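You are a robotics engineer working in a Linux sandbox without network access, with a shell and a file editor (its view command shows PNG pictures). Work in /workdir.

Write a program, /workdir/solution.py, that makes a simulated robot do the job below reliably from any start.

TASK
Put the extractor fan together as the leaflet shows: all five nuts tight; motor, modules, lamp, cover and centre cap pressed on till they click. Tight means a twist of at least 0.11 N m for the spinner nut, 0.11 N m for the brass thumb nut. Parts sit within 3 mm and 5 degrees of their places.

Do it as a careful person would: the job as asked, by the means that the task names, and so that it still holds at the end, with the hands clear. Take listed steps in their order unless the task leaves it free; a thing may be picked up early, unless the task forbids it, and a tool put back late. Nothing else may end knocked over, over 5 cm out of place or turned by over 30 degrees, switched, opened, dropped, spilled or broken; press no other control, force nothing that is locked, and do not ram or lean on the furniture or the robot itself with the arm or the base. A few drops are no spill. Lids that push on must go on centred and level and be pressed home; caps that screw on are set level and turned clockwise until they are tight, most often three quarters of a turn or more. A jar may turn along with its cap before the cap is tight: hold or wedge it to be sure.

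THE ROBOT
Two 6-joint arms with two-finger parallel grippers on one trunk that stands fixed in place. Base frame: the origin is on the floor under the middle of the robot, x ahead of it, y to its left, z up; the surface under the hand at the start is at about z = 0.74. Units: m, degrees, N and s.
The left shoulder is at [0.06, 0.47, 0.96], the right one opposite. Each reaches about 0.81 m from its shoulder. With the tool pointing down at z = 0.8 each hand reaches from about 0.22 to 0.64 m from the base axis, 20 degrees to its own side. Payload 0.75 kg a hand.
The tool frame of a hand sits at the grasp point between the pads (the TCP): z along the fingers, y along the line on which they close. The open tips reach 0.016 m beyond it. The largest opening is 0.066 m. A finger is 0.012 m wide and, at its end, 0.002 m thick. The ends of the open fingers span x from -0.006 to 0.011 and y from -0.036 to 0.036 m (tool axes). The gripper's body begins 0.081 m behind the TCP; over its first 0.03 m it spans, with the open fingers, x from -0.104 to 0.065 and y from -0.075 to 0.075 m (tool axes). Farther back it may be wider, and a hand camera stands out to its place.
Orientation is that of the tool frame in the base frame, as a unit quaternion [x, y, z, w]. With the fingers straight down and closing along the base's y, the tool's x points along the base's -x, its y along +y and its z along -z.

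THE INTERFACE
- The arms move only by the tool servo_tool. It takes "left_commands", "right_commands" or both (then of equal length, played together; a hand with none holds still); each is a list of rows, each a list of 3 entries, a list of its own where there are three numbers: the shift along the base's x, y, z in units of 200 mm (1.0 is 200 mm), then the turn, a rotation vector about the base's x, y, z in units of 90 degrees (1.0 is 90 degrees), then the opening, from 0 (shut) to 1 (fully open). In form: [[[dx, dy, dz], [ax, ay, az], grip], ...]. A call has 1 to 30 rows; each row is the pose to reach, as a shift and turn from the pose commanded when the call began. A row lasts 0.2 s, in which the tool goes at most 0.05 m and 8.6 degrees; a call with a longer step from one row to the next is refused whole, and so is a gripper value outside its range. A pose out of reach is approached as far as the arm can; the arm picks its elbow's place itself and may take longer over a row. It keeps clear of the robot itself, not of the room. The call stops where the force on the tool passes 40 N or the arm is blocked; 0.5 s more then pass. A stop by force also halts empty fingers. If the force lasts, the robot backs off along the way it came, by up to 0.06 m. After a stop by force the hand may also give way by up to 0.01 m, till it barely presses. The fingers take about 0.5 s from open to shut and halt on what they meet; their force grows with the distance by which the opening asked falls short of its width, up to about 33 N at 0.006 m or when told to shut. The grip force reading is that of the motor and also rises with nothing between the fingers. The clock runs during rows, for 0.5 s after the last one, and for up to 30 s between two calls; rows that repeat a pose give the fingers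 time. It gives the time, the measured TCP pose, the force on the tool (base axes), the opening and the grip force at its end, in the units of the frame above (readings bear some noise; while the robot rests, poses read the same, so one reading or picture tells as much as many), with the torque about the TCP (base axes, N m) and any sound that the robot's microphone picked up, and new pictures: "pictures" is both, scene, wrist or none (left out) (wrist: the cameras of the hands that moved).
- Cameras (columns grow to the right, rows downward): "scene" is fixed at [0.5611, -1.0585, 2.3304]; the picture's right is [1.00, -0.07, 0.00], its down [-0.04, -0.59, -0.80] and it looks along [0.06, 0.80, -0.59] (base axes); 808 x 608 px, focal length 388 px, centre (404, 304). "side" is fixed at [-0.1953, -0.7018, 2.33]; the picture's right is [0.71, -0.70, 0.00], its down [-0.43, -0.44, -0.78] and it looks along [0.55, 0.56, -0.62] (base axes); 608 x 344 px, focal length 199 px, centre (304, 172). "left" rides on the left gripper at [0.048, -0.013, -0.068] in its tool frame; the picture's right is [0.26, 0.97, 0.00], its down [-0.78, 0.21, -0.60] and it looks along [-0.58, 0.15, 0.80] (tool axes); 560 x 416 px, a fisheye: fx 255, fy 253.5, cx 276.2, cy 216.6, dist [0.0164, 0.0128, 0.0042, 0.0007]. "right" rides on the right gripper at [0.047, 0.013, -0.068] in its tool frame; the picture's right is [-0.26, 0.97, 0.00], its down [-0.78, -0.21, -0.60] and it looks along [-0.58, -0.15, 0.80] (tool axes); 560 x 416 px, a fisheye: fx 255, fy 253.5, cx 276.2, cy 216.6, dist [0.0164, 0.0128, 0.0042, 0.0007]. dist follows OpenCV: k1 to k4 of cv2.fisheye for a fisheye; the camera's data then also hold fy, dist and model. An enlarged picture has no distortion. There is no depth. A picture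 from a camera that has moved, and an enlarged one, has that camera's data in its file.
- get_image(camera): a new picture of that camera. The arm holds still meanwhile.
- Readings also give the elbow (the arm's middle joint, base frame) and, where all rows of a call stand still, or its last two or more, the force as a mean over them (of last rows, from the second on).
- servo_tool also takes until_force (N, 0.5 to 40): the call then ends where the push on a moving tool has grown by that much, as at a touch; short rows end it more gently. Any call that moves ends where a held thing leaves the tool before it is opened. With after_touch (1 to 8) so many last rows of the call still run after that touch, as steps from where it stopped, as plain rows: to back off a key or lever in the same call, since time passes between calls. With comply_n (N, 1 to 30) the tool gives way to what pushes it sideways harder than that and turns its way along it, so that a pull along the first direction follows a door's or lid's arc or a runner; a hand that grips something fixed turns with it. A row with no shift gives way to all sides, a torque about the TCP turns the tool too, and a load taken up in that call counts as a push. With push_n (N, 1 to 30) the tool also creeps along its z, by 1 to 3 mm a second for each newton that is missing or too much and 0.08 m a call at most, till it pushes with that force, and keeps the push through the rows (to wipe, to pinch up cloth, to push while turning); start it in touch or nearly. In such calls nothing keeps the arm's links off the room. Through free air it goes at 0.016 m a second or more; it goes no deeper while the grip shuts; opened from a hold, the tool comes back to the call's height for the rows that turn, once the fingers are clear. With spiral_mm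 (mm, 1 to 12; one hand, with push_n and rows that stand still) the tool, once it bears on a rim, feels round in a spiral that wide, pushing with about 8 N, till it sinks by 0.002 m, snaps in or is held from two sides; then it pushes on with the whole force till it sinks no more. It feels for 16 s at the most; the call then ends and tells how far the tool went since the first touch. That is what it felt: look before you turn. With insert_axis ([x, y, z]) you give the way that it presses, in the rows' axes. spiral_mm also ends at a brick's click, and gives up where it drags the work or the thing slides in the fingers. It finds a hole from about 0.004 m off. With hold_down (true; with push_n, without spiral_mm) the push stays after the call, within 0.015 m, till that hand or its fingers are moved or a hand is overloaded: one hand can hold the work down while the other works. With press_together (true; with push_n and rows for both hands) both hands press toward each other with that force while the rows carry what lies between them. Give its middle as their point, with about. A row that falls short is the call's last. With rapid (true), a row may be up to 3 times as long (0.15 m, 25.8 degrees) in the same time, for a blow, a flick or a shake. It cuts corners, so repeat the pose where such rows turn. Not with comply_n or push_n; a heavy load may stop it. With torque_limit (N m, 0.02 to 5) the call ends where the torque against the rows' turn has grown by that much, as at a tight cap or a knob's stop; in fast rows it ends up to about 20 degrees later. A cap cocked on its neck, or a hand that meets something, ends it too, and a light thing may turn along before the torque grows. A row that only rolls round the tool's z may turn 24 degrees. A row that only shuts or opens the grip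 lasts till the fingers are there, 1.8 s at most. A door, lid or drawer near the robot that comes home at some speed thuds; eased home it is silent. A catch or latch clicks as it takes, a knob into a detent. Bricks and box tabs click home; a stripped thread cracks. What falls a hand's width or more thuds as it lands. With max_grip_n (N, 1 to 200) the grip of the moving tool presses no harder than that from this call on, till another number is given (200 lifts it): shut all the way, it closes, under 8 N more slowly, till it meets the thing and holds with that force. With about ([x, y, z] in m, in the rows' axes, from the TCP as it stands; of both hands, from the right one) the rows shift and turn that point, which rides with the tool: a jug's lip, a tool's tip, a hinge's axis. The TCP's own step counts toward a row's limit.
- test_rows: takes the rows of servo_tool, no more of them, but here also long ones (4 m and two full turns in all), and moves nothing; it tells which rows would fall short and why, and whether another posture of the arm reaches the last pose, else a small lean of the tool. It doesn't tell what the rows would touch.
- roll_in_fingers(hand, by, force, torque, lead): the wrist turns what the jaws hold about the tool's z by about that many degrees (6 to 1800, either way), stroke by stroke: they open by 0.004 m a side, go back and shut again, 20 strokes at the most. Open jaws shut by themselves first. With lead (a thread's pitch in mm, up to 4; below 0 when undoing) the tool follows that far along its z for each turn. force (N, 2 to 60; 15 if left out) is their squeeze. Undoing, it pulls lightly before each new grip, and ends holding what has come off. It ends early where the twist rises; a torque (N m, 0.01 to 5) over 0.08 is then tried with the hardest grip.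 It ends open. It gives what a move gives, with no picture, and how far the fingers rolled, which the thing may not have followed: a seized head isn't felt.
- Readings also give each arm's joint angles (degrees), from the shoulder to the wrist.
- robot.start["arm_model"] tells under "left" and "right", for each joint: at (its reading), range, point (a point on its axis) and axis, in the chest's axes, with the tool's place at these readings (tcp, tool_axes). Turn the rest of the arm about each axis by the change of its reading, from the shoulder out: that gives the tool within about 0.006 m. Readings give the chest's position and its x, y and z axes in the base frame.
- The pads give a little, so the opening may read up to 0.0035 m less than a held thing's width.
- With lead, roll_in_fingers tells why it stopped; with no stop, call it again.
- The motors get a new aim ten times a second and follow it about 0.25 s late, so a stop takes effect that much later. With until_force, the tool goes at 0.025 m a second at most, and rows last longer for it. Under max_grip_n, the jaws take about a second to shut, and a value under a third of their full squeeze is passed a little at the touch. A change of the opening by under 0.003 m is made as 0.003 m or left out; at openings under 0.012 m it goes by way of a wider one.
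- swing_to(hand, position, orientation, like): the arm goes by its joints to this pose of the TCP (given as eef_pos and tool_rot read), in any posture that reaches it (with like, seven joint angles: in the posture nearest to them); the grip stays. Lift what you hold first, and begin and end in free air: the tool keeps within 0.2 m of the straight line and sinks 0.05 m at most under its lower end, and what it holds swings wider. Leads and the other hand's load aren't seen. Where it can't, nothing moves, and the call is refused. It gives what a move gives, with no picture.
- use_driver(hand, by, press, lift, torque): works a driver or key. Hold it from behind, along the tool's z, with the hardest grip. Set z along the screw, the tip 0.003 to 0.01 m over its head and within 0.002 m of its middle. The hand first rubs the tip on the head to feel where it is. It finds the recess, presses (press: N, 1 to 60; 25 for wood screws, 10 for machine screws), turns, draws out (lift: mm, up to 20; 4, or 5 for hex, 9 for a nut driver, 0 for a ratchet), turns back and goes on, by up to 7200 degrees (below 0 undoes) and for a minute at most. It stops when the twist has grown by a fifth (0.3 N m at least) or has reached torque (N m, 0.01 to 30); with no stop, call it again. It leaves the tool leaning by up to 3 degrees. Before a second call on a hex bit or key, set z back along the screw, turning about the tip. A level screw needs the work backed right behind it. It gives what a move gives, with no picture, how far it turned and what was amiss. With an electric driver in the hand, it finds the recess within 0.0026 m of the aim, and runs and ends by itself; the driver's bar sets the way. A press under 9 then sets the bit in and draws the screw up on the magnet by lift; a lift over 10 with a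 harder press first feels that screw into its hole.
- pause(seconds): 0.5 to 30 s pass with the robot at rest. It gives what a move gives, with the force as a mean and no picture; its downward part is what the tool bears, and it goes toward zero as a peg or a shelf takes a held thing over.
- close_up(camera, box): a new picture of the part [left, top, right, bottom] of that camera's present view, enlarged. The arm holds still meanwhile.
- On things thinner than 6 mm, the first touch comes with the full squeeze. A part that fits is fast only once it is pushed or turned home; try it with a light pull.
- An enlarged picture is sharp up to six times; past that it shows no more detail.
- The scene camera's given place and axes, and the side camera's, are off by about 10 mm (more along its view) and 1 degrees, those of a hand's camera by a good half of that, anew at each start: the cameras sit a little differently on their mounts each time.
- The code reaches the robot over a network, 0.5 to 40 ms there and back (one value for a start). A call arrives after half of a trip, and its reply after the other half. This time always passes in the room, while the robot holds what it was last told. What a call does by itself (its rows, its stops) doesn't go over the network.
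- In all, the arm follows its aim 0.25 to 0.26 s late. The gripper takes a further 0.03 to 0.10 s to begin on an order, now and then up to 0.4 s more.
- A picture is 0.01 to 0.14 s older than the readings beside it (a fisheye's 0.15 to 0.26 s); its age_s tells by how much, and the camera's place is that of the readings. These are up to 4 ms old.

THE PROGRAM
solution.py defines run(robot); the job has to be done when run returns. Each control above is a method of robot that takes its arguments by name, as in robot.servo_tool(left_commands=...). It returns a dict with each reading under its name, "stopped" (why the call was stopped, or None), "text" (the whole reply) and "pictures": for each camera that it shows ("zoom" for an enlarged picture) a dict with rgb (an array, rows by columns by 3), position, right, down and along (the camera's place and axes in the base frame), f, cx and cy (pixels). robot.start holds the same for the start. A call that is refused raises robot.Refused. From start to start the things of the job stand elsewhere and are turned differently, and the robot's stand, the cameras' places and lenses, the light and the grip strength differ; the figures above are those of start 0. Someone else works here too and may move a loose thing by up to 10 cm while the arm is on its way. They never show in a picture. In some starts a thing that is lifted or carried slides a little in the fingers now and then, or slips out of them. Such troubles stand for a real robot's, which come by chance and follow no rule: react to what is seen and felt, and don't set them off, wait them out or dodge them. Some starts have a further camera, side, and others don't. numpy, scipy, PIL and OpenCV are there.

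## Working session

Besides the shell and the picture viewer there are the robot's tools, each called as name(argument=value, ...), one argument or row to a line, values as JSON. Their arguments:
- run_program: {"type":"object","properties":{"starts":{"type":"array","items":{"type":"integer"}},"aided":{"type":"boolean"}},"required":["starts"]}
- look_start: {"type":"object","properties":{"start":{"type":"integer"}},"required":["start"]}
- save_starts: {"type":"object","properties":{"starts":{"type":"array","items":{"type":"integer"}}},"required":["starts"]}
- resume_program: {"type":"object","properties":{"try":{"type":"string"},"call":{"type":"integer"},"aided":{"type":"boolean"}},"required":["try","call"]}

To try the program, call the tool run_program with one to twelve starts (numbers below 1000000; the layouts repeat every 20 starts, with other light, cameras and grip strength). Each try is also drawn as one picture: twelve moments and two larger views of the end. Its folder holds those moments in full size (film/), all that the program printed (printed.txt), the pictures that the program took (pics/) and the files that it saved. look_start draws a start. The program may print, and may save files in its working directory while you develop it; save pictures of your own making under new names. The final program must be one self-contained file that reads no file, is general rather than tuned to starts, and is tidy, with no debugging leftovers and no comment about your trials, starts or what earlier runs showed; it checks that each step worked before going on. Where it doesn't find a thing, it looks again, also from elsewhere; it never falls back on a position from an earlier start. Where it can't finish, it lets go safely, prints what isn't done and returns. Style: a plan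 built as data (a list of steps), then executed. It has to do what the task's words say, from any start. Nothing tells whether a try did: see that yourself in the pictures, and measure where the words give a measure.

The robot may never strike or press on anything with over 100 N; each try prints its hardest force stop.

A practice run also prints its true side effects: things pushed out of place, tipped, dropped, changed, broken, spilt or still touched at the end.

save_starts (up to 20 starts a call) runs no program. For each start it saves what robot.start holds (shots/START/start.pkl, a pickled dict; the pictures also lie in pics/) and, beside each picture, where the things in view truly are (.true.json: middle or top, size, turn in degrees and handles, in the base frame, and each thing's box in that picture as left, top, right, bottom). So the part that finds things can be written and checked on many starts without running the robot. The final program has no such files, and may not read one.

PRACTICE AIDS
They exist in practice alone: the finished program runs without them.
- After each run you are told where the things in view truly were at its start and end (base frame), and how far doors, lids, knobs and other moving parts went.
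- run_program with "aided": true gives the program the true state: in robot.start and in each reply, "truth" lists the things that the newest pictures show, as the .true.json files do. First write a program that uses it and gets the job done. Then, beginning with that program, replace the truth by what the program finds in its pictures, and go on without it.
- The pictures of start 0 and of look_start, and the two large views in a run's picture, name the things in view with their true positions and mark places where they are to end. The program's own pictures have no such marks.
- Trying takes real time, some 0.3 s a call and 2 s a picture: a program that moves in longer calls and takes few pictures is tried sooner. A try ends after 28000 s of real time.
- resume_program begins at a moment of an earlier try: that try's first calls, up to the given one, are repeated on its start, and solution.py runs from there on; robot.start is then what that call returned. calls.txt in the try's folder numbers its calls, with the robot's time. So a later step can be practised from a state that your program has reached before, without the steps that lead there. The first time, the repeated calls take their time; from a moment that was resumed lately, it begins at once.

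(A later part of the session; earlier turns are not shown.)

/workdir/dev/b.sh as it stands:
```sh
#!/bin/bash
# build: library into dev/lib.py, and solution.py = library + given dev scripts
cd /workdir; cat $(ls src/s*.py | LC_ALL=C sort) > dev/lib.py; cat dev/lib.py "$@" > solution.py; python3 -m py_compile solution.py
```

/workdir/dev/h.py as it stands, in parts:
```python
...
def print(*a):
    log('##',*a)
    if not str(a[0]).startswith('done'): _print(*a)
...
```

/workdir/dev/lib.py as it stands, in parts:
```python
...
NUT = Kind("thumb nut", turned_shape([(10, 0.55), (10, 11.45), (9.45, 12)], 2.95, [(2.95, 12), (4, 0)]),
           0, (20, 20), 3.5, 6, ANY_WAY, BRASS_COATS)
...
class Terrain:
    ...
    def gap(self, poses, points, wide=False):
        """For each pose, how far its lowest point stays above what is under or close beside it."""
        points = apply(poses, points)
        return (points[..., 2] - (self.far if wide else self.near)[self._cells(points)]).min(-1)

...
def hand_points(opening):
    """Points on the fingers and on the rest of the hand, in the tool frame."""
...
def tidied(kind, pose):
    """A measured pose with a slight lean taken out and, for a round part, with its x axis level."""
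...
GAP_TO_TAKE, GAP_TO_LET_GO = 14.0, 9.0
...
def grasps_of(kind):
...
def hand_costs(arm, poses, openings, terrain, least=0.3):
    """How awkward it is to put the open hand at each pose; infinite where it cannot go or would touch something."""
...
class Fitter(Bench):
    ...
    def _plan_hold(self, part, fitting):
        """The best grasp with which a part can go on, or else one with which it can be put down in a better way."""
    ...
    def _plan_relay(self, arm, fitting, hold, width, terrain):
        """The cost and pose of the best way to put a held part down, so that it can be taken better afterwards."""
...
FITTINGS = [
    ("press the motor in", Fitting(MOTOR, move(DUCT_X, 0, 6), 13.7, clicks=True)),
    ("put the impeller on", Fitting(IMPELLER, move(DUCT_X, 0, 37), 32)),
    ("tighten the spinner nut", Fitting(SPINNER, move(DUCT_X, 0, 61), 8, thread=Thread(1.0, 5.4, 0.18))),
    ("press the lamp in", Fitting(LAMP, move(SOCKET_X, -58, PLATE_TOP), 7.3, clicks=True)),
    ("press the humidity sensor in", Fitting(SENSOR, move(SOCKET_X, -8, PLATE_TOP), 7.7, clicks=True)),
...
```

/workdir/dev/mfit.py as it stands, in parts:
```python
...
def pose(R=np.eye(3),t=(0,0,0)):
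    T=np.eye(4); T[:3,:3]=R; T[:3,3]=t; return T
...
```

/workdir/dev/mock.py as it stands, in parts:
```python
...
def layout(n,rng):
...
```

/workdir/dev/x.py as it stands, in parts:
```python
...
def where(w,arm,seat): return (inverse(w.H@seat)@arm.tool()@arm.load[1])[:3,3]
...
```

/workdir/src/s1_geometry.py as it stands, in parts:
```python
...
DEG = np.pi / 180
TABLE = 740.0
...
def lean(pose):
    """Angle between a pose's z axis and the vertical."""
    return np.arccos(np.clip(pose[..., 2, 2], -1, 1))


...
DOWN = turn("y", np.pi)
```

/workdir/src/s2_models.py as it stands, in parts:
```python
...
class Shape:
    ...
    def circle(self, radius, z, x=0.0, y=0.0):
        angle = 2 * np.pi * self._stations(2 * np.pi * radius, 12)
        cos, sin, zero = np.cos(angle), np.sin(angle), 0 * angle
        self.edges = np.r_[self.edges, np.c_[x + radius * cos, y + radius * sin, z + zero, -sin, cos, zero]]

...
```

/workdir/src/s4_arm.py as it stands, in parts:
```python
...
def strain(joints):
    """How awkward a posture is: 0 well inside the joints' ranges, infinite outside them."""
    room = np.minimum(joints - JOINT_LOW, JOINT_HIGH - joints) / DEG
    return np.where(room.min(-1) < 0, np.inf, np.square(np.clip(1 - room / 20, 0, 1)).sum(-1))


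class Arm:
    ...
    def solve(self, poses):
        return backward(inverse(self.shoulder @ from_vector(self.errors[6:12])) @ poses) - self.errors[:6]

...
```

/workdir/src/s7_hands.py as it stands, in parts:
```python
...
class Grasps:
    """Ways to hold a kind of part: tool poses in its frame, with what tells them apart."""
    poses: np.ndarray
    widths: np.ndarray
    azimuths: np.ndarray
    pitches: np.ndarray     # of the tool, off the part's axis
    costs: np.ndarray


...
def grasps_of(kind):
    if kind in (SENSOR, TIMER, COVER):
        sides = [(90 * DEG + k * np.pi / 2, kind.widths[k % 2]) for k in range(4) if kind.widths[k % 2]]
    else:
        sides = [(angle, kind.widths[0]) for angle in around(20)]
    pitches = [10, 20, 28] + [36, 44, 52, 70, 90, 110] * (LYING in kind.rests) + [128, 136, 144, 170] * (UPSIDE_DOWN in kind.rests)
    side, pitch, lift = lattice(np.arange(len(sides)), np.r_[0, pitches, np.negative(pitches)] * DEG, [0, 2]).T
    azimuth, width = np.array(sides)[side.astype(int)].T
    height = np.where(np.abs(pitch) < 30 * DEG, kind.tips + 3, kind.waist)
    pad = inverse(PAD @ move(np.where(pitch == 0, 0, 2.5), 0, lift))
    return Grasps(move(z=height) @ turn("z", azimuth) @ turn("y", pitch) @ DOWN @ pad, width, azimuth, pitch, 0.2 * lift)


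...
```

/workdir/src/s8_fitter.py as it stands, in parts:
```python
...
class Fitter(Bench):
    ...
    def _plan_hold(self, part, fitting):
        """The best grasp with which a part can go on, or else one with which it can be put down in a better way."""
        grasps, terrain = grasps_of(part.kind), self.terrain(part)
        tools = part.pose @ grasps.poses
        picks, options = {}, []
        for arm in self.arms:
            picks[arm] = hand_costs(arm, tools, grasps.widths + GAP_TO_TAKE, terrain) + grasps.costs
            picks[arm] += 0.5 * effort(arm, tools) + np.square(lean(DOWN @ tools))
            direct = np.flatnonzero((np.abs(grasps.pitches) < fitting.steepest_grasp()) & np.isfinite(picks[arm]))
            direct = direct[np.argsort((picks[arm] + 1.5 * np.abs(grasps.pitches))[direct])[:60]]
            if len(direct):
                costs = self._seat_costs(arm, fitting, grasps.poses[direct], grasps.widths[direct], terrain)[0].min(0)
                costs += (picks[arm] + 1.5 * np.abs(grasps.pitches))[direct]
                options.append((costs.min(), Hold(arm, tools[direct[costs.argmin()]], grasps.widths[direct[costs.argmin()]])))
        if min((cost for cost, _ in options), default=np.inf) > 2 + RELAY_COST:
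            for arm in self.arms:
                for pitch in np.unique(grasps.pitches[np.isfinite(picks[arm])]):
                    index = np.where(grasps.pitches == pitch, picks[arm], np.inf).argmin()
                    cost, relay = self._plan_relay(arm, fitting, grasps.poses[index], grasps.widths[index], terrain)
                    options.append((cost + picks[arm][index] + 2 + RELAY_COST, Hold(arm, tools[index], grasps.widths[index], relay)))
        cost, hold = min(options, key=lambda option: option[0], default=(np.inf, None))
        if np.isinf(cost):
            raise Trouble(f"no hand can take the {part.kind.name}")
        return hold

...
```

```bash
cd /workdir; cat src/s9_plan.py dev/h.py dev/mock.py dev/sv.py dev/mont.py
```

```text
# --------------------------------------------------------------------------------------- plan

FITTINGS = [
    ("press the motor in", Fitting(MOTOR, move(DUCT_X, 0, 6), 13.7, clicks=True)),
    ("put the impeller on", Fitting(IMPELLER, move(DUCT_X, 0, 37), 32)),
    ("tighten the spinner nut", Fitting(SPINNER, move(DUCT_X, 0, 61), 8, thread=Thread(1.0, 5.4, 0.18))),
    ("press the lamp in", Fitting(LAMP, move(SOCKET_X, -58, PLATE_TOP), 7.3, clicks=True)),
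    ("press the humidity sensor in", Fitting(SENSOR, move(SOCKET_X, -8, PLATE_TOP), 7.7, clicks=True)),
    ("press the timer in", Fitting(TIMER, move(SOCKET_X, 42, PLATE_TOP), 7.7, clicks=True)),
    ("press the cover on", Fitting(COVER, move(SOCKET_X, 20, PLATE_TOP), 7.7, clicks=True, hover=38)),
    ("put the grille on", Fitting(GRILLE, move(DUCT_X, 0, 64.5), 13)),
    *((f"tighten thumb nut {number}", Fitting(NUT, move(x, y, 69), 10, thread=Thread(0.8, 4.4, 0.2)))
      for number, (x, y) in enumerate(STUDS, 1)),
    ("press the centre cap on", Fitting(CAP, move(DUCT_X, 0, 82.6), 5.4, clicks=True)),
]

PLAN = [
    ("calibrate the left arm", Fitter.calibrate, (0,)),
    ("find the leaflet", Fitter.find_leaflet, ()),
    ("find the left board", Fitter.find_board, (0,)),
    ("calibrate the right arm", Fitter.calibrate, (1,)),
    ("find the right board", Fitter.find_board, (1,)),
    ("find the parts", Fitter.find_parts, ()),
    ("bring the housing within reach", Fitter.bring_housing, ()),
    *((name, Fitter.fit_part, (fitting,)) for name, fitting in FITTINGS),
]


def carry_out(fitter, plan):
    """Does the steps in their order, a step that fails once more, and stops at one that fails again."""
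    for index, (name, action, arguments) in enumerate(plan):
        for _ in range(2):
            try:
                action(fitter, *arguments)
                print(f"done: {name}")
                break
            except Trouble as trouble:
                print(f"{name}: {trouble}")
        else:
            print("not done: " + "; ".join(name for name, _, _ in plan[index:]))
            break
    try:
        fitter.clear_hands()
    except Trouble as trouble:
        print(f"the hands are not clear: {trouble}")


def run(robot):
    carry_out(Fitter(robot, [fitting for _, fitting in FITTINGS]), PLAN)


# ---- dev harness
import pickle, time, sys, io, traceback
np.set_printoptions(precision=1, suppress=True, linewidth=220)
RESUME=globals().get('RESUME')
G=dict(link=None,t0=time.time(),ov=0)
LOG=open('log.txt','w',buffering=1); _print=print
def log(*a): _print('%4d %4.0f'%(G['link'].count,G['link'].readings['clock']) if G['link'] and hasattr(G['link'],'count') else '',*a,file=LOG)
def print(*a):
    log('##',*a)
    if not str(a[0]).startswith('done'): _print(*a)
def overlay(view,items,tag):
    im=view.rgb.copy()
    for shape,pose in items:
        for p in view.edges(shape,pose)[1]: cv2.circle(im,tuple(int(c) for c in np.rint(p*16)),14,(255,0,255),-1,cv2.LINE_AA,4)
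    cv2.imwrite('ov_%04d_%s.jpg'%(G['link'].count,tag),im[...,::-1])
def wrap(owner,name,after=None,before=None):
    f=getattr(owner,name) if not isinstance(owner,dict) else owner[name]
    def g(*a,**k):
        c=before(*a,**k) if before else None
        r=f(*a,**k)
        if after: after(r,c,*a,**k)
        return r
    if isinstance(owner,dict): owner[name]=g
    else: setattr(owner,name,g)
def pv(p): return '%s L%.0f h%.0f'%(p[:3,3],lean(p)/DEG,heading(p)/DEG)
def _call(r,c,s,name,**k):
    s.count=getattr(s,'count',0)+1; G['link']=s
    if r.get('heard') or r.get('stopped'): log('   >',name,r.get('heard') or '',r.get('stopped') or '')
    if 'spiral_mm' in k: log('   spiral',[l for l in r['text'].split('\n') if not l.startswith(('left_','right_','chest','clock','left joints','right joints','stops so'))])
wrap(Link,'call',_call)
def _look(v,c,arm,*a):
    G['view']=v; pickle.dump(dict(f=v.focal,cx=v.centre[0]+.5,cy=v.centre[1]+.5,pose=v.pose,tool=arm.tool(),width=round(arm.width()),neutral=v.neutral,png=cv2.imencode('.png',v.rgb)[1]),open('v_%04d.pkl'%G['link'].count,'wb'))
wrap(Arm,'look',_look)
GL=globals()
def _rh(m,c,view,shape,pose,*a):
    d=to_vector(inverse(pose)@m.pose); log('  housing %.2f'%m.score,d[:3],d[3:]/DEG); G['hm']=(shape,m.pose)
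wrap(GL,'refind_housing',_rh)
wrap(GL,'search_housing',lambda m,c,*a:log('  search housing %.2f'%m.score,pv(m.pose)))
wrap(GL,'search_flat',lambda m,c,*a:log('  flat %.2f'%m.score,pv(m.pose)))
wrap(GL,'sight_fingers',lambda m,c,*a:log('  fingers',m and '%.2f'%m.score))
wrap(GL,'calibrate',lambda r,c,arm,f,h,*a:len(h)>5 and log('  cal',pv(r[0]),r[1]))
wrap(GL,'examine',lambda m,c,*a:G.update(ex=m))
wrap(GL,'rate',lambda m,c,*a:G.setdefault('rates',[]).append(m))
def _assign(sc,c,s,*a): log('  scores',' '.join('%s %.2f'%(p.kind.name[:5],v) for p,v in sc.items()))
wrap(Bench,'_assign',_assign)
def _fp(r,c,s):
    for p in c: log('  part',p.kind.name,'LOST' if p.lost else pv(p.pose))
wrap(Bench,'find_parts',_fp,lambda s:[p for p in s.parts if p.lost])
def _ml(r,c,s,arm,p):
    m=G['ex']; o=[x.score for x in G['rates'] if x.pose[:3,2]@m.pose[:3,2]<.5]
    log('  loose',p.kind.name,'%.2f (other way %.2f)'%(m.score,max(o,default=0)),pv(m.pose),'moved',p.kind.middle(m.pose)-p.kind.middle(c)); overlay(G['view'],[(p.kind.shape,m.pose)],'loose')
wrap(Bench,'measure_loose',_ml,lambda s,arm,p:(G.update(rates=[]),p.pose)[1])
def _mh(r,c,s,arm):
    p,h=arm.load; v=G['view']; d=to_vector(h@inverse(c)); v.screens.pop(); m=fit([v],p.kind.shape,arm.tool()@h,.3)
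    log('  held %.2f'%m.score,h[:3,3],'L%.1f'%(lean(DOWN@h)/DEG),'slid',p.kind.middle(h)-p.kind.middle(c),d[3:]/DEG,'w %.1f'%arm.width()); overlay(v,[(p.kind.shape,arm.tool()@h),G['hm']],'held')
wrap(Bench,'measure_held',_mh,lambda s,arm:arm.load[1])
def _ms(r,c,s,arm,p,reach):
    m=max(G['rates'],key=lambda m:m.score); log('  seated %.2f'%m.score,pv(inverse(s.housing@p.seat)@m.pose)); overlay(G['view'],[(p.kind.shape,m.pose)],'seated')
wrap(Bench,'measure_seated',_ms,lambda *a:G.update(rates=[]))
wrap(Fitter,'_plan_hold',lambda h,c,s,p,f:log('  hold',h.arm.name,'pitch %.0f lean %.0f'%(lean(DOWN@inverse(p.pose)@h.tool)/DEG,lean(DOWN@h.tool)/DEG),'w',h.width,'relay '+pv(h.relay) if h.relay is not None else '','%.1fs'%(time.time()-c)),lambda *a:time.time())
wrap(Fitter,'_drag',lambda r,c,s,arm,hold,w,way:log('  dragged',arm.name,pv(way[0]),'->',pv(way[-1]),'got',pv(s.housing),'hold',hold[:3,3],'pitch %.0f'%(lean(DOWN@hold)/DEG)))
wrap(GL,'grab',lambda r,c,arm,goal,w:log('  grab miss',miss(arm,goal,PAD)[:3],'w %.1f'%arm.width()))
wrap(GL,'settle',lambda r,c,arm,goal,tip,*a:log('   settle',r,miss(arm,goal,tip)[:3],'F',arm.push(),'n',G['link'].count-c),lambda *a:G['link'].count)
wrap(GL,'descend',lambda r,c,arm,goal,tip,f,s:log('   descend',miss(arm,goal,tip)[:3],'F %.1f/%.1f'%(arm.push(),f),'n',G['link'].count-c),lambda *a:G['link'].count)
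wrap(Fitter,'_insert',lambda r,c,s,arm,f,seat:log('  inserted',pv(inverse(s.housing@seat)@arm.tool()@arm.load[1])))
wrap(Fitter,'_press',lambda r,c,s,arm:log('  press',r,'F',arm.push(),'moved',arm.tool()[:3,3]-c),lambda s,arm:arm.tool()[:3,3])
def _roll(r,c,arm,angle,step=None,torque=None):
    if torque: f=G['fitting']; log('   roll',r,'%.0f'%(arm.joints()[5]/DEG),(inverse(G['fitter'].housing@f.seat)@arm.tool()@move(z=FINGERTIP+f.kind.tips))[:3,3],'F',arm.push(),'w %.1f'%arm.width())
wrap(Arm,'roll',_roll)
NAMED={id(v):k for k,v in GL.items() if isinstance(v,(Kind,Shape))}; NAMED.update({id(f):i for i,(n,f) in enumerate(FITTINGS)})
class Pk(pickle.Pickler):
    def persistent_id(s,o): return NAMED.get(id(o)) if isinstance(o,(Kind,Shape,Fitting)) else None
class Up(pickle.Unpickler):
    def persistent_load(s,i): return FITTINGS[i][1] if isinstance(i,int) else GL[i]
def state_of(f):
    idx=f.parts.index
    return dict(f={k:v for k,v in f.__dict__.items() if k not in('link','arms','parts')},parts=[p.__dict__ for p in f.parts],arms=[{**a.__dict__,'link':None,'load':a.load and (idx(a.load[0]),a.load[1])} for a in f.arms],link={k:v for k,v in f.link.__dict__.items() if k!='robot'}|{'readings':{k:v for k,v in f.link.readings.items() if k!='pictures'}})
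def restore(path,robot):
    D=Up(open(path,'rb')).load(); f=Fitter.__new__(Fitter); f.__dict__.update(D['f']); f.link=Link.__new__(Link); f.link.__dict__.update(D['link']); f.link.robot=robot; f.parts=[Part(**p) for p in D['parts']]; f.arms=[]
    for d in D['arms']:
        a=Arm.__new__(Arm); a.__dict__.update(d); a.link=f.link; a.load=a.load and (f.parts[a.load[0]],a.load[1]); f.arms.append(a)
    G['link']=f.link; G['fitter']=f; return f
def stepper(i,name,action):
    def go(f,*a):
        G['fitter']=f; G['fitting']=a[0] if a else None
        if G.get('step')!=i: Pk(open('state%d.pkl'%i,'wb')).dump(state_of(f))
        G['step']=i; log('== %d %s (real %.0f s, cpu %.0f)'%(i,name,time.time()-G['t0'],time.process_time())); getattr(f,action.__name__)(*a)
    return go
PLAN=[(n,stepper(i,n,a),x) for i,(n,a,x) in enumerate(PLAN)]
def run(robot):
    try:
        if RESUME: carry_out(restore('/workdir/runs/%s/state%d.pkl'%RESUME[:2],robot),PLAN[RESUME[1]:RESUME[2]])
        else: carry_out(Fitter(robot,[f for _,f in FITTINGS]),PLAN[:GL.get('LAST')])
    except Exception: log(traceback.format_exc()); raise
    log('END real %.0f'%(time.time()-G['t0'])); _print('END',G['link'].readings['clock'])
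"""Kinematic mock: checks the planning only."""
import lib,json,glob,sys,time,pickle,traceback
from lib import *
np.set_printoptions(precision=0,suppress=True,linewidth=200)
NAMES={'fan motor':MOTOR,'impeller':IMPELLER,'spinner nut':SPINNER,'pilot lamp':LAMP,'humidity sensor':SENSOR,'timer module':TIMER,'terminal cover':COVER,'fan grille':GRILLE,'brass thumb nut':NUT,'brass centre cap':CAP}
START=pickle.load(open('/workdir/shots/0/start.pkl','rb'))
LEAF={0:(725,50,-6),1:(755,-17,-15),2:(696,172,-1),4:(733,172,16),6:(738,-7,6),9:(789,-65,-1),10:(743,-97,-3),11:(741,-26,-3),14:(730,-68,2),15:(739,-62,-5),16:(684,99,-2),18:(751,152,6)}
class Robot:
    start=START
    class Refused(Exception): pass
OUT=[]; ROWS=[0]
def _send(s,aims,rest,**k):
    q=np.array(aims)-Arm.SAG
    if (np.minimum(q-JOINT_LOW,JOINT_HIGH-q)<-3*DEG).any(): OUT.append('LIMIT%s'%(q[np.minimum(q-JOINT_LOW,JOINT_HIGH-q).min(1).argmin()]/DEG))
    if len(q)>1 and np.abs(np.diff(q,axis=0)).max()>40*DEG: OUT.append('JUMP')
    s.aim=aims[-1]; s.q=s.aim-s.sag-s.trend*s.PLAY; ROWS[0]+=len(aims)+rest+2.5
Arm._send=_send; _j=Arm.joints; Arm.joints=lambda s:s.q if hasattr(s,'q') else _j(s); Arm.reset_aim=lambda s:None
Arm.width=lambda s:max(s.grip,getattr(s,'w',0)); Arm.push=lambda s:0
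def grab(arm,goal,width): glide(arm,goal); arm.grip=0; arm.w=width-1.5
_lg=lib.let_go
def let_go(arm,w): _lg(arm,w); arm.w=0
lib.grab=grab; lib.let_go=let_go; lib.descend=lambda arm,goal,*a:glide(arm,goal)
class M(Fitter):
    def look(s,*a,**k): return None
    def _measure_housing(s,*a): return True
    def find_housing(s,arm): go_to_view(s.use(arm),s.high_terrain(),s.housing[:3,3]+[0,0,30],240,0,25)
    def measure_loose(s,arm,p): p.pose=tidied(p.kind,p.pose)
    def measure_held(s,arm): return True
    def _insert(s,arm,f,seat): glide(arm,s.housing@seat@inverse(arm.load[1])); OUT.append('%s:%s%s r%.0f'%(f.kind.name[:5],arm.name[0],'' if lean(DOWN@arm.tool())<.05 else '/%.0f'%(lean(DOWN@arm.tool())/DEG),length((arm.tool()-arm.shoulder)[:2,3])))
    def _press(s,arm): return True
    def _screw(s,arm,f,p): p.seat=f.seat; lib.let_go(arm,20)
    def _see_seated(s,f,p,arm): return arm,0
    def _put_down(s,arm,pose): OUT.append('[relay %s %s L%.0f>%.0f %s]'%(arm.load[0].kind.name[:5],arm.name[0],lean(arm.load[0].pose)/DEG,lean(pose)/DEG,pose[:2,3])); Fitter._put_down(s,arm,pose)
    def _drag(s,arm,hold,w,way): OUT.append('[drag %s %s %.0f>%.0f]'%(arm.name[0],(way[-1]@move(DUCT_X))[:2,3],heading(way[0])/DEG,heading(way[-1])/DEG)); Fitter._drag(s,arm,hold,w,way)
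def layout(n,rng):
    T={}
    for f in glob.glob('/workdir/shots/%d/pics/*.true.json'%(n%20)):
        d=json.load(open(f))
        for t in d if isinstance(d,list) else d['things']: T[(t['name'],tuple(t['centre']))]=t
    f=M(Robot(),[x for _,x in FITTINGS]); P=lambda t:move(t['centre'][0]*1000,t['centre'][1]*1000,TABLE)@turn('z',t['yaw']*DEG)
    for t in T.values():
        if 'housing' in t['name']: f.housing=P(t)@turn('z',rng.uniform(0,7)*(n>=20))
        if 'board' in t['name']: f.boards[int(t['centre'][1]<0)]=P(t)
    x,y,h=LEAF.get(n%20,(735,f.housing[1,3],0)); f.leaflet=(LEAFLET,move(x,y,TABLE)@turn('z',h*DEG)); G=f.terrain()
    L=[t for t in T.values() if t['name'] in NAMES]
    if len(L)<13: L.append(dict(name='brass thumb nut',centre=[.3,-.2,.755],yaw=0))
    for t in L:
        k=NAMES[t['name']]; p=next(p for p in f.parts if p.kind is k and p.lost); c=np.array(t['centre'])*1000; tilt=t.get('tilt',0)*DEG
        if n>=20 and not tilt and rng.random()<.15 and G.level_spots(c[None],k.radius+3)[0]: tilt=rng.choice(k.rests)
        A=np.concatenate(resting_poses(k,c,G)); e=np.abs(lean(A)-tilt)+rng.random(len(A))*.01+(np.abs(k.middle(A)[:,2]-c[2])*.003)
        if tilt<1 and k.symmetry: e+=.05*np.abs(wrapped(heading(A)-t['yaw']*DEG,2*np.pi/k.symmetry))
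        p.pose=A[e.argmin()]; p.lost=False
    return f
if __name__=='__main__':
  for n in map(int,sys.argv[1:]):
    OUT.clear(); ROWS[0]=0; t0=time.time(); f=layout(n,np.random.default_rng(n)); lib.print=lambda *a:OUT.append('!!'+a[0]) if not a[0].startswith('done') else 0
    try: carry_out(f,PLAN[6:])
    except Exception: OUT.append(traceback.format_exc())
    print(n,'%.0fs sim %.0f'%(time.time()-t0,ROWS[0]*.2),' '.join(OUT),flush=True)
from lib import *
import pickle,glob,time
np.set_printoptions(precision=2,suppress=True,linewidth=200)
def unpack(d):
    return View(dict(rgb=cv2.imdecode(d['png'],1),f=d['f'],cx=d['cx'],cy=d['cy']),d['pose'],[(fingers_shape(d.get("width",66)),d["tool"])],d.get("neutral",np.zeros(3)))
def survey_data(s):
    return pickle.load(open(sorted(glob.glob('/workdir/runs/*_start%d/survey.pkl'%s))[-1],'rb'))
def sheet(ims,cols,size,out='/workdir/pics/a.png'):
    ims=[cv2.resize(m,(size,size),interpolation=cv2.INTER_AREA) for m in ims]; ims+=[0*ims[0]]*(-len(ims)%cols)
    cv2.imwrite(out,np.vstack([np.hstack(ims[i:i+cols]) for i in range(0,len(ims),cols)])[...,::-1])
NAMES={'fan motor':MOTOR,'impeller':IMPELLER,'spinner nut':SPINNER,'pilot lamp':LAMP,'humidity sensor':SENSOR,'timer module':TIMER,'terminal cover':COVER,'fan grille':GRILLE,'brass thumb nut':NUT,'brass centre cap':CAP}
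STARTS=[0,1,2,4,6,9,10,11,14,15,16,18]
def true_parts(D):
    """truth in the arms' frame"""
    H=D['S']['right'][1]; t=[t for t in D['T'] if t['name']=='fan housing'][-1]
    F=H@inverse(move(t['centre'][0]*1000,t['centre'][1]*1000,TABLE)@turn('z',t['yaw']*DEG))
    return [(NAMES[t['name']],apply(F,np.array([t['centre']])*1000)[0],t.get('tilt',0)) for t in D['T'] if t['name'] in NAMES]
import sys,glob,os
from PIL import Image,ImageDraw
def mont(files,out,cols=4,size=380,rot=0):
    rows=(len(files)+cols-1)//cols
    W=Image.new('RGB',(cols*size,rows*size))
    for i,f in enumerate(files):
        m=Image.open(f).convert('RGB').rotate(rot); s=size/max(m.size); m=m.resize((int(m.size[0]*s),int(m.size[1]*s)),Image.LANCZOS)
        ImageDraw.Draw(m).text((3,3),os.path.basename(f)[:-4],fill=(255,0,255))
        W.paste(m,((i%cols)*size,(i//cols)*size))
    W.save(out)
if __name__=='__main__':
    mont(sys.argv[5:],sys.argv[1],int(sys.argv[2]),int(sys.argv[3]),int(sys.argv[4]))
```

View /workdir/start0/pics/000_scene.png

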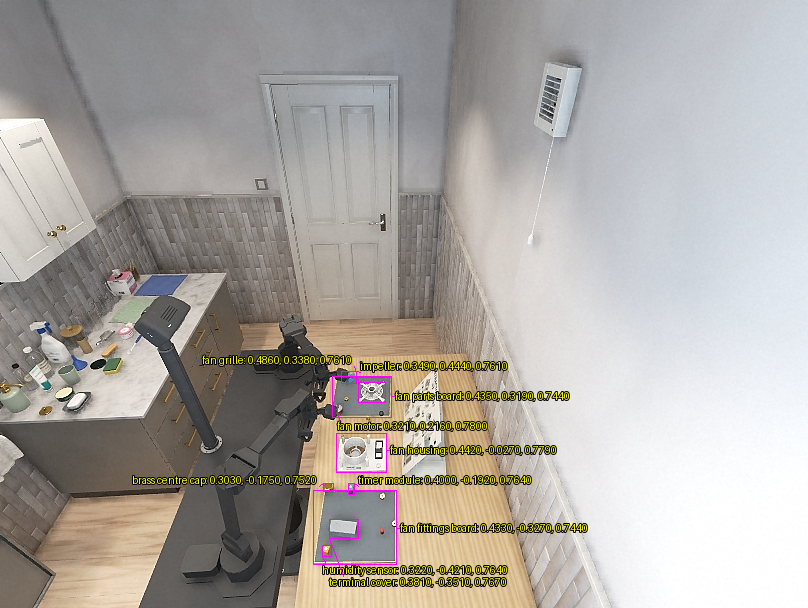

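```bash
cd /workdir; dev/b.sh dev/h.py; cat > dev/d1.py <<'E'
from mock import *
f=layout(0,np.random.default_rng(0))
part=[p for p in f.parts if p.kind is NUT and lean(p.pose)>1][0]
print(part.pose)
fit_=FITTINGS[8][1]
grasps,terrain=grasps_of(NUT),f.terrain(part)
tools=part.pose@grasps.poses
for arm in f.arms:
    pk=hand_costs(arm,tools,grasps.widths+GAP_TO_TAKE,terrain)
    for p in np.unique(grasps.pitches):
        m=grasps.pitches==p
        st=np.where(lean(DOWN@tools[m])<58*DEG,strain(arm.solve(tools[m])),np.inf)
        if np.isfinite(st).any():
            i=np.flatnonzero(m)[pk[m].argmin()]; j=np.flatnonzero(m)[st.argmin()]
            fi,bo=hand_points(34)
            print(arm.name,'%.0f'%(p/DEG),'strain %.2f'%st.min(),'cost %.2f'%pk[m].min(),'gaps %.1f %.1f'%(terrain.gap(tools[j],fi),terrain.gap(tools[j],bo,True)),'lean %.0f'%(lean(DOWN@tools[j])/DEG), f._plan_relay(arm,fit_,grasps.poses[i],20,terrain)[0] if np.isfinite(pk[i]) else '')
E
cd dev; python3 d1.py | cut -c1-300
```

```text
[[  1.   0.  -1. 471.]
 [ -1.   0.  -1. 174.]
 [  0.   1.   0. 750.]
 [  0.   0.   0.   1.]]
left -144 strain 0.22 cost inf gaps -8.5 -28.1 lean 56 
left -136 strain 0.05 cost inf gaps -7.6 -3.6 lean 49 
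left -128 strain 0.00 cost inf gaps -8.2 10.4 lean 41 
left -110 strain 0.00 cost 0.69 gaps -1.8 36.5 lean 20 4.20208573720187
left -90 strain 0.00 cost 0.83 gaps -2.0 39.7 lean 0 4.067765929502313
left -70 strain 0.00 cost inf gaps -6.5 26.5 lean 27 
left -52 strain 0.00 cost inf gaps -8.5 -49.1 lean 50 
left -44 strain 0.09 cost inf gaps -8.1 -77.8 lean 56 
left -36 strain 0.47 cost inf gaps -3.2 -87.4 lean 56 
left 36 strain 0.45 cost inf gaps -3.3 -37.7 lean 56 
left 44 strain 0.17 cost inf gaps -3.6 -22.8 lean 49 
left 52 strain 0.02 cost inf gaps -4.0 24.9 lean 41 
left 70 strain 0.00 cost 0.20 gaps -6.6 32.0 lean 27 4.220742042991627
left 90 strain 0.00 cost 0.80 gaps -2.0 54.0 lean 0 4.0297107537706784
left 110 strain 0.00 cost 0.90 gaps -1.3 31.5 lean 20 4.183846711906378
left 128 strain 0.00 cost inf gaps -7.6 -33.9 lean 41 
left 136 strain 0.01 cost inf gaps -12.3 -70.1 lean 56 
left 144 strain 0.15 cost inf gaps -7.7 -69.6 lean 56 
```

```bash
cd /workdir; cat > dev/d1.py <<'E'
from mock import *
f=layout(0,np.random.default_rng(0))
part=[p for p in f.parts if p.kind is NUT and lean(p.pose)>1][0]
fit_=FITTINGS[8][1]
h=f._plan_hold(part,fit_); part.pose=tidied(NUT,h.relay); print(part.pose.round(2).tolist())
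grasps,terrain=grasps_of(NUT),f.terrain(part)
tools=part.pose@grasps.poses
for arm in f.arms:
    pk=hand_costs(arm,tools,grasps.widths+GAP_TO_TAKE,terrain)
    for p in np.unique(grasps.pitches):
        m=grasps.pitches==p
        st=np.where(lean(DOWN@tools[m])<58*DEG,strain(arm.solve(tools[m])),np.inf)
        if np.isfinite(st).any():
            i=np.flatnonzero(m)[pk[m].argmin()]; 
            fi,bo=hand_points(34)
            g=np.where(np.isfinite(st),terrain.gap(tools[m],fi),-99); j=np.flatnonzero(m)[g.argmax()]
            r=f._plan_relay(arm,fit_,grasps.poses[i],20,terrain) if np.isfinite(pk[i]) else None
            print(arm.name,'%.0f'%(p/DEG),'strain %.2f'%st.min(),'cost %.2f'%pk[m].min(),'gaps %.1f %.1f'%(terrain.gap(tools[j],fi),terrain.gap(tools[j],bo,True)),'lean %.0f'%(lean(DOWN@tools[j])/DEG), r and (r[0],r[1] is not None and lean(r[1])/DEG))
E
cd dev; python3 d1.py | cut -c1-300
```

```text
[[-0.0, 0.0, -1.0, 374.0], [-1.0, 0.0, 0.0, 100.0], [0.0, 1.0, 0.0, 749.99], [0.0, 0.0, 0.0, 1.0]]
left -136 strain 1.25 cost inf gaps -0.2 -22.8 lean 49 None
left -128 strain 0.81 cost inf gaps 5.8 -28.8 lean 38 None
left -110 strain 0.01 cost 0.65 gaps 7.2 2.1 lean 20 (np.float64(4.202083997750583), np.float64(90.0))
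left -90 strain 0.00 cost 0.00 gaps 9.0 28.2 lean 0 (np.float64(4.068264576271586), np.float64(90.0))
left -70 strain 0.00 cost 0.00 gaps 7.7 30.4 lean 20 (np.float64(4.228156261465042), np.float64(90.0))
left -52 strain 0.00 cost 0.00 gaps 6.8 22.5 lean 38 (np.float64(4.576801956440308), np.float64(90.0))
left -44 strain 0.00 cost inf gaps 6.5 2.9 lean 46 None
left -36 strain 0.00 cost inf gaps 6.2 -16.5 lean 54 None
left 36 strain 0.00 cost 0.53 gaps 5.0 9.5 lean 54 (np.float64(0.9278066004915609), np.float64(0.0))
left 44 strain 0.00 cost 0.00 gaps 5.3 23.5 lean 46 (np.float64(4.770073985092446), np.float64(90.0))
left 52 strain 0.00 cost 0.00 gaps 5.8 37.2 lean 38 (np.float64(4.574247147198703), np.float64(90.0))
left 70 strain 0.00 cost 0.00 gaps 7.2 26.7 lean 20 (np.float64(4.221374430040492), np.float64(90.0))
left 90 strain 0.00 cost 0.00 gaps 9.0 28.2 lean 0 (np.float64(4.029709869600928), np.float64(90.0))
left 110 strain 0.00 cost 0.00 gaps 7.7 -6.5 lean 20 (np.float64(4.183844978061859), np.float64(90.0))
left 128 strain 0.30 cost inf gaps 6.8 -33.1 lean 38 None
left 136 strain 0.80 cost inf gaps -3.8 -45.0 lean 56 None
right -90 strain 0.28 cost inf gaps 3.3 -28.8 lean 18 None
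right -70 strain 0.36 cost inf gaps 2.1 -32.8 lean 27 None
right -52 strain 0.43 cost inf gaps 1.2 -20.8 lean 41 None
right -44 strain 0.33 cost inf gaps 0.9 -19.0 lean 49 None
right -36 strain 0.89 cost inf gaps 0.7 -37.5 lean 56 None
right 36 strain 0.83 cost inf gaps -0.5 -4.4 lean 56 None
right 44 strain 0.56 cost inf gaps -0.2 10.5 lean 49 None
right 52 strain 0.41 cost inf gaps 0.3 -31.4 lean 41 None
right 70 strain 0.37 cost inf gaps 1.6 -31.1 lean 27 None
right 90 strain 0.28 cost inf gaps -1.7 -48.6 lean 36 None
```

```bash
cd /workdir; python3 - <<'E'
import re
p='src/s7_hands.py'; s=open(p).read()
s=s.replace("""    azimuths: np.ndarray
    pitches: np.ndarray     # of the tool, off the part's axis
    costs: np.ndarray
""","""    pitches: np.ndarray     # of the tool, off the part's axis
    lifts: np.ndarray       # how much less deep than usual the part sits between the fingers
""")
s=s.replace("width, azimuth, pitch, 0.2 * lift)","width, pitch, lift)")
open(p,'w').write(s)
p='src/s8_fitter.py'; s=open(p).read()
s=s.replace("terrain) + grasps.costs","terrain) + 0.2 * grasps.lifts")
s=s.replace("""                for pitch in np.unique(grasps.pitches[np.isfinite(picks[arm])]):
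                    index = np.where(grasps.pitches == pitch, picks[arm], np.inf).argmin()
""","""                for pitch, lift in np.unique(np.c_[grasps.pitches, grasps.lifts][np.isfinite(picks[arm])], axis=0):
                    index = np.where((grasps.pitches == pitch) & (grasps.lifts == lift), picks[arm], np.inf).argmin()
""")
open(p,'w').write(s)
E
grep -n "azimuths\|grasps.costs" src/*.py; dev/b.sh dev/h.py; cd dev; (timeout 500 python3 mock.py 0 2 6 10 > /tmp/m1.txt 2>&1 &) ; timeout 500 python3 mock.py 11 14 16 18 > /tmp/m2.txt 2>&1; sleep 5; cut -c1-900 /tmp/m1.txt /tmp/m2.txt
```

```text
0 295s sim 1388 [drag r [360.  15.] -2>-90] motor:l r545 impel:l r545 spinn:l r545 lamp:r r449 humid:r r478 timer:r r510 termi:r r496 grill:l r545 thumb:l r465 [relay thumb l L90>90 [493. 223.]] [relay thumb l L90>90 [493. 223.]] [relay thumb l L90>90 [493. 223.]] [relay thumb l L90>90 [493. 223.]] [relay thumb l L90>90 [493. 223.]] [relay thumb l L90>90 [493. 223.]] [relay thumb l L90>90 [493. 223.]] [relay thumb l L90>90 [493. 223.]] !!thumb nut: the thumb nut could not be taken; trying again [relay thumb l L90>90 [493. 223.]] [relay thumb l L90>90 [493. 223.]] [relay thumb l L90>90 [493. 223.]] [relay thumb l L90>90 [493. 223.]] [relay thumb l L90>90 [493. 223.]] [relay thumb l L90>90 [493. 223.]] [relay thumb l L90>90 [493. 223.]] [relay thumb l L90>90 [493. 223.]] !!thumb nut: the thumb nut could not be taken; trying again [relay thumb l L90>90 [493. 223.]] [relay thumb l L90>90 [49
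11 12s sim 272 [drag r [330.  15.] 91>-90] motor:l r529 impel:l r529 spinn:l r529 lamp:r r434 [relay humid r L90>0 [ 382. -240.]] humid:r r461 timer:r r491 termi:r/10 r477 grill:l r529 thumb:l r450 [relay thumb l L90>90 [422. 557.]] [relay thumb l L90>0 [317. 220.]] thumb:l r515 thumb:r r477 thumb:r r538 centr:r r555
14 446s sim 1263 [drag r [375. -45.] 87>105] [relay motor l L0>90 [441. 346.]] [relay motor l L90>90 [441. 346.]] [relay motor l L90>90 [441. 346.]] [relay motor l L90>90 [441. 346.]] [relay motor l L90>90 [441. 346.]] [relay motor l L90>90 [441. 346.]] [relay motor l L90>90 [441. 346.]] [relay motor l L90>90 [441. 346.]] !!motor: the motor could not be taken; trying again [relay motor l L90>90 [441. 346.]] [relay motor l L90>90 [441. 346.]] [relay motor l L90>90 [441. 346.]] [relay motor l L90>90 [441. 346.]] [relay motor l L90>90 [441. 346.]] [relay motor l L90>90 [441. 346.]] [relay motor l L90>90 [441. 346.]] [relay motor l L90>90 [441. 346.]] !!motor: the motor could not be taken; trying again [relay motor l L90>90 [441. 346.]] [relay motor l L90>90 [441. 346.]] [relay motor l L90>90 [441. 346.]] [relay motor l L90>90 [441. 346.]] [relay motor l L90>90 [441. 346.]] [relay motor l L9
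16 10s sim 251 [drag r [315.  15.] -5>-90] motor:l r522 impel:l r522 spinn:l r522 lamp:r r427 [relay humid r L90>90 [ 476. -207.]] [relay humid r L90>0 [ 303. -260.]] humid:r r452 timer:r r481 termi:r/10 r471 grill:l r522 thumb:l r443 thumb:l r506 thumb:r r470 thumb:r r529 centr:r r548
18 9s sim 212 [drag l [375.  15.] 159>-90] [drag r [345.  15.] -90>-90] [relay motor l L23>0 [349. 140.]] motor:l r537 impel:l r537 spinn:l r537 lamp:r r442 humid:r r469 timer:r r500 termi:r/10 r483 grill:l r537 thumb:l r457 thumb:l r525 !!thumb nut: no hand can take the thumb nut; trying again !!thumb nut: no hand can take the thumb nut; trying again !!thumb nut: no hand can take the thumb nut; trying again !!thumb nut: no hand can take the thumb nut; trying again !!thumb nut: no hand can take the thumb nut; trying again !!thumb nut: no hand can take the thumb nut; trying again !!thumb nut: no hand can take the thumb nut; trying again !!thumb nut: no hand can take the thumb nut; trying again !!tighten thumb nut 3: the thumb nut could not be fitted !!thumb nut: no hand can take the thumb nut; trying again !!thumb nut: no hand can take the thumb nut; trying again !!thumb nut: no hand can 
```

```bash
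cd /workdir; pkill -f mock.py; cat > dev/d2.py <<'E'
from mock import *
ims=[]
for n in map(int,sys.argv[1:]):
    f=layout(n,np.random.default_rng(n)); h=f.terrain().heights[40:340,80:780]
    im=cv2.applyColorMap(np.clip((h-TABLE)*6,0,255).astype(np.uint8),cv2.COLORMAP_VIRIDIS)[::-1,::-1].copy()
    px=lambda x,y:(int(699-((y+860)/2-80)),int(299-((x-100)/2-40)))
    for s in(1,-1): cv2.circle(im,px(60,470*s),280,(0,0,255),1)
    for p in f.parts:
        if lean(p.pose)>.05: cv2.putText(im,'%.0f'%(lean(p.pose)/DEG),px(p.pose[0,3]+10,p.pose[1,3]-10),0,.4,(255,255,255))
    cv2.putText(im,str(n),(5,20),0,.7,(255,255,255)); ims.append(im)
cv2.imwrite('/workdir/pics/a.png',np.vstack([np.hstack(ims[i:i+2]) for i in range(0,len(ims),2)]))
E
cd dev; rm -f ../pics/a.png; python3 d2.py 0 4 14 18 2 6 10 9
```

```text
(no output)
```

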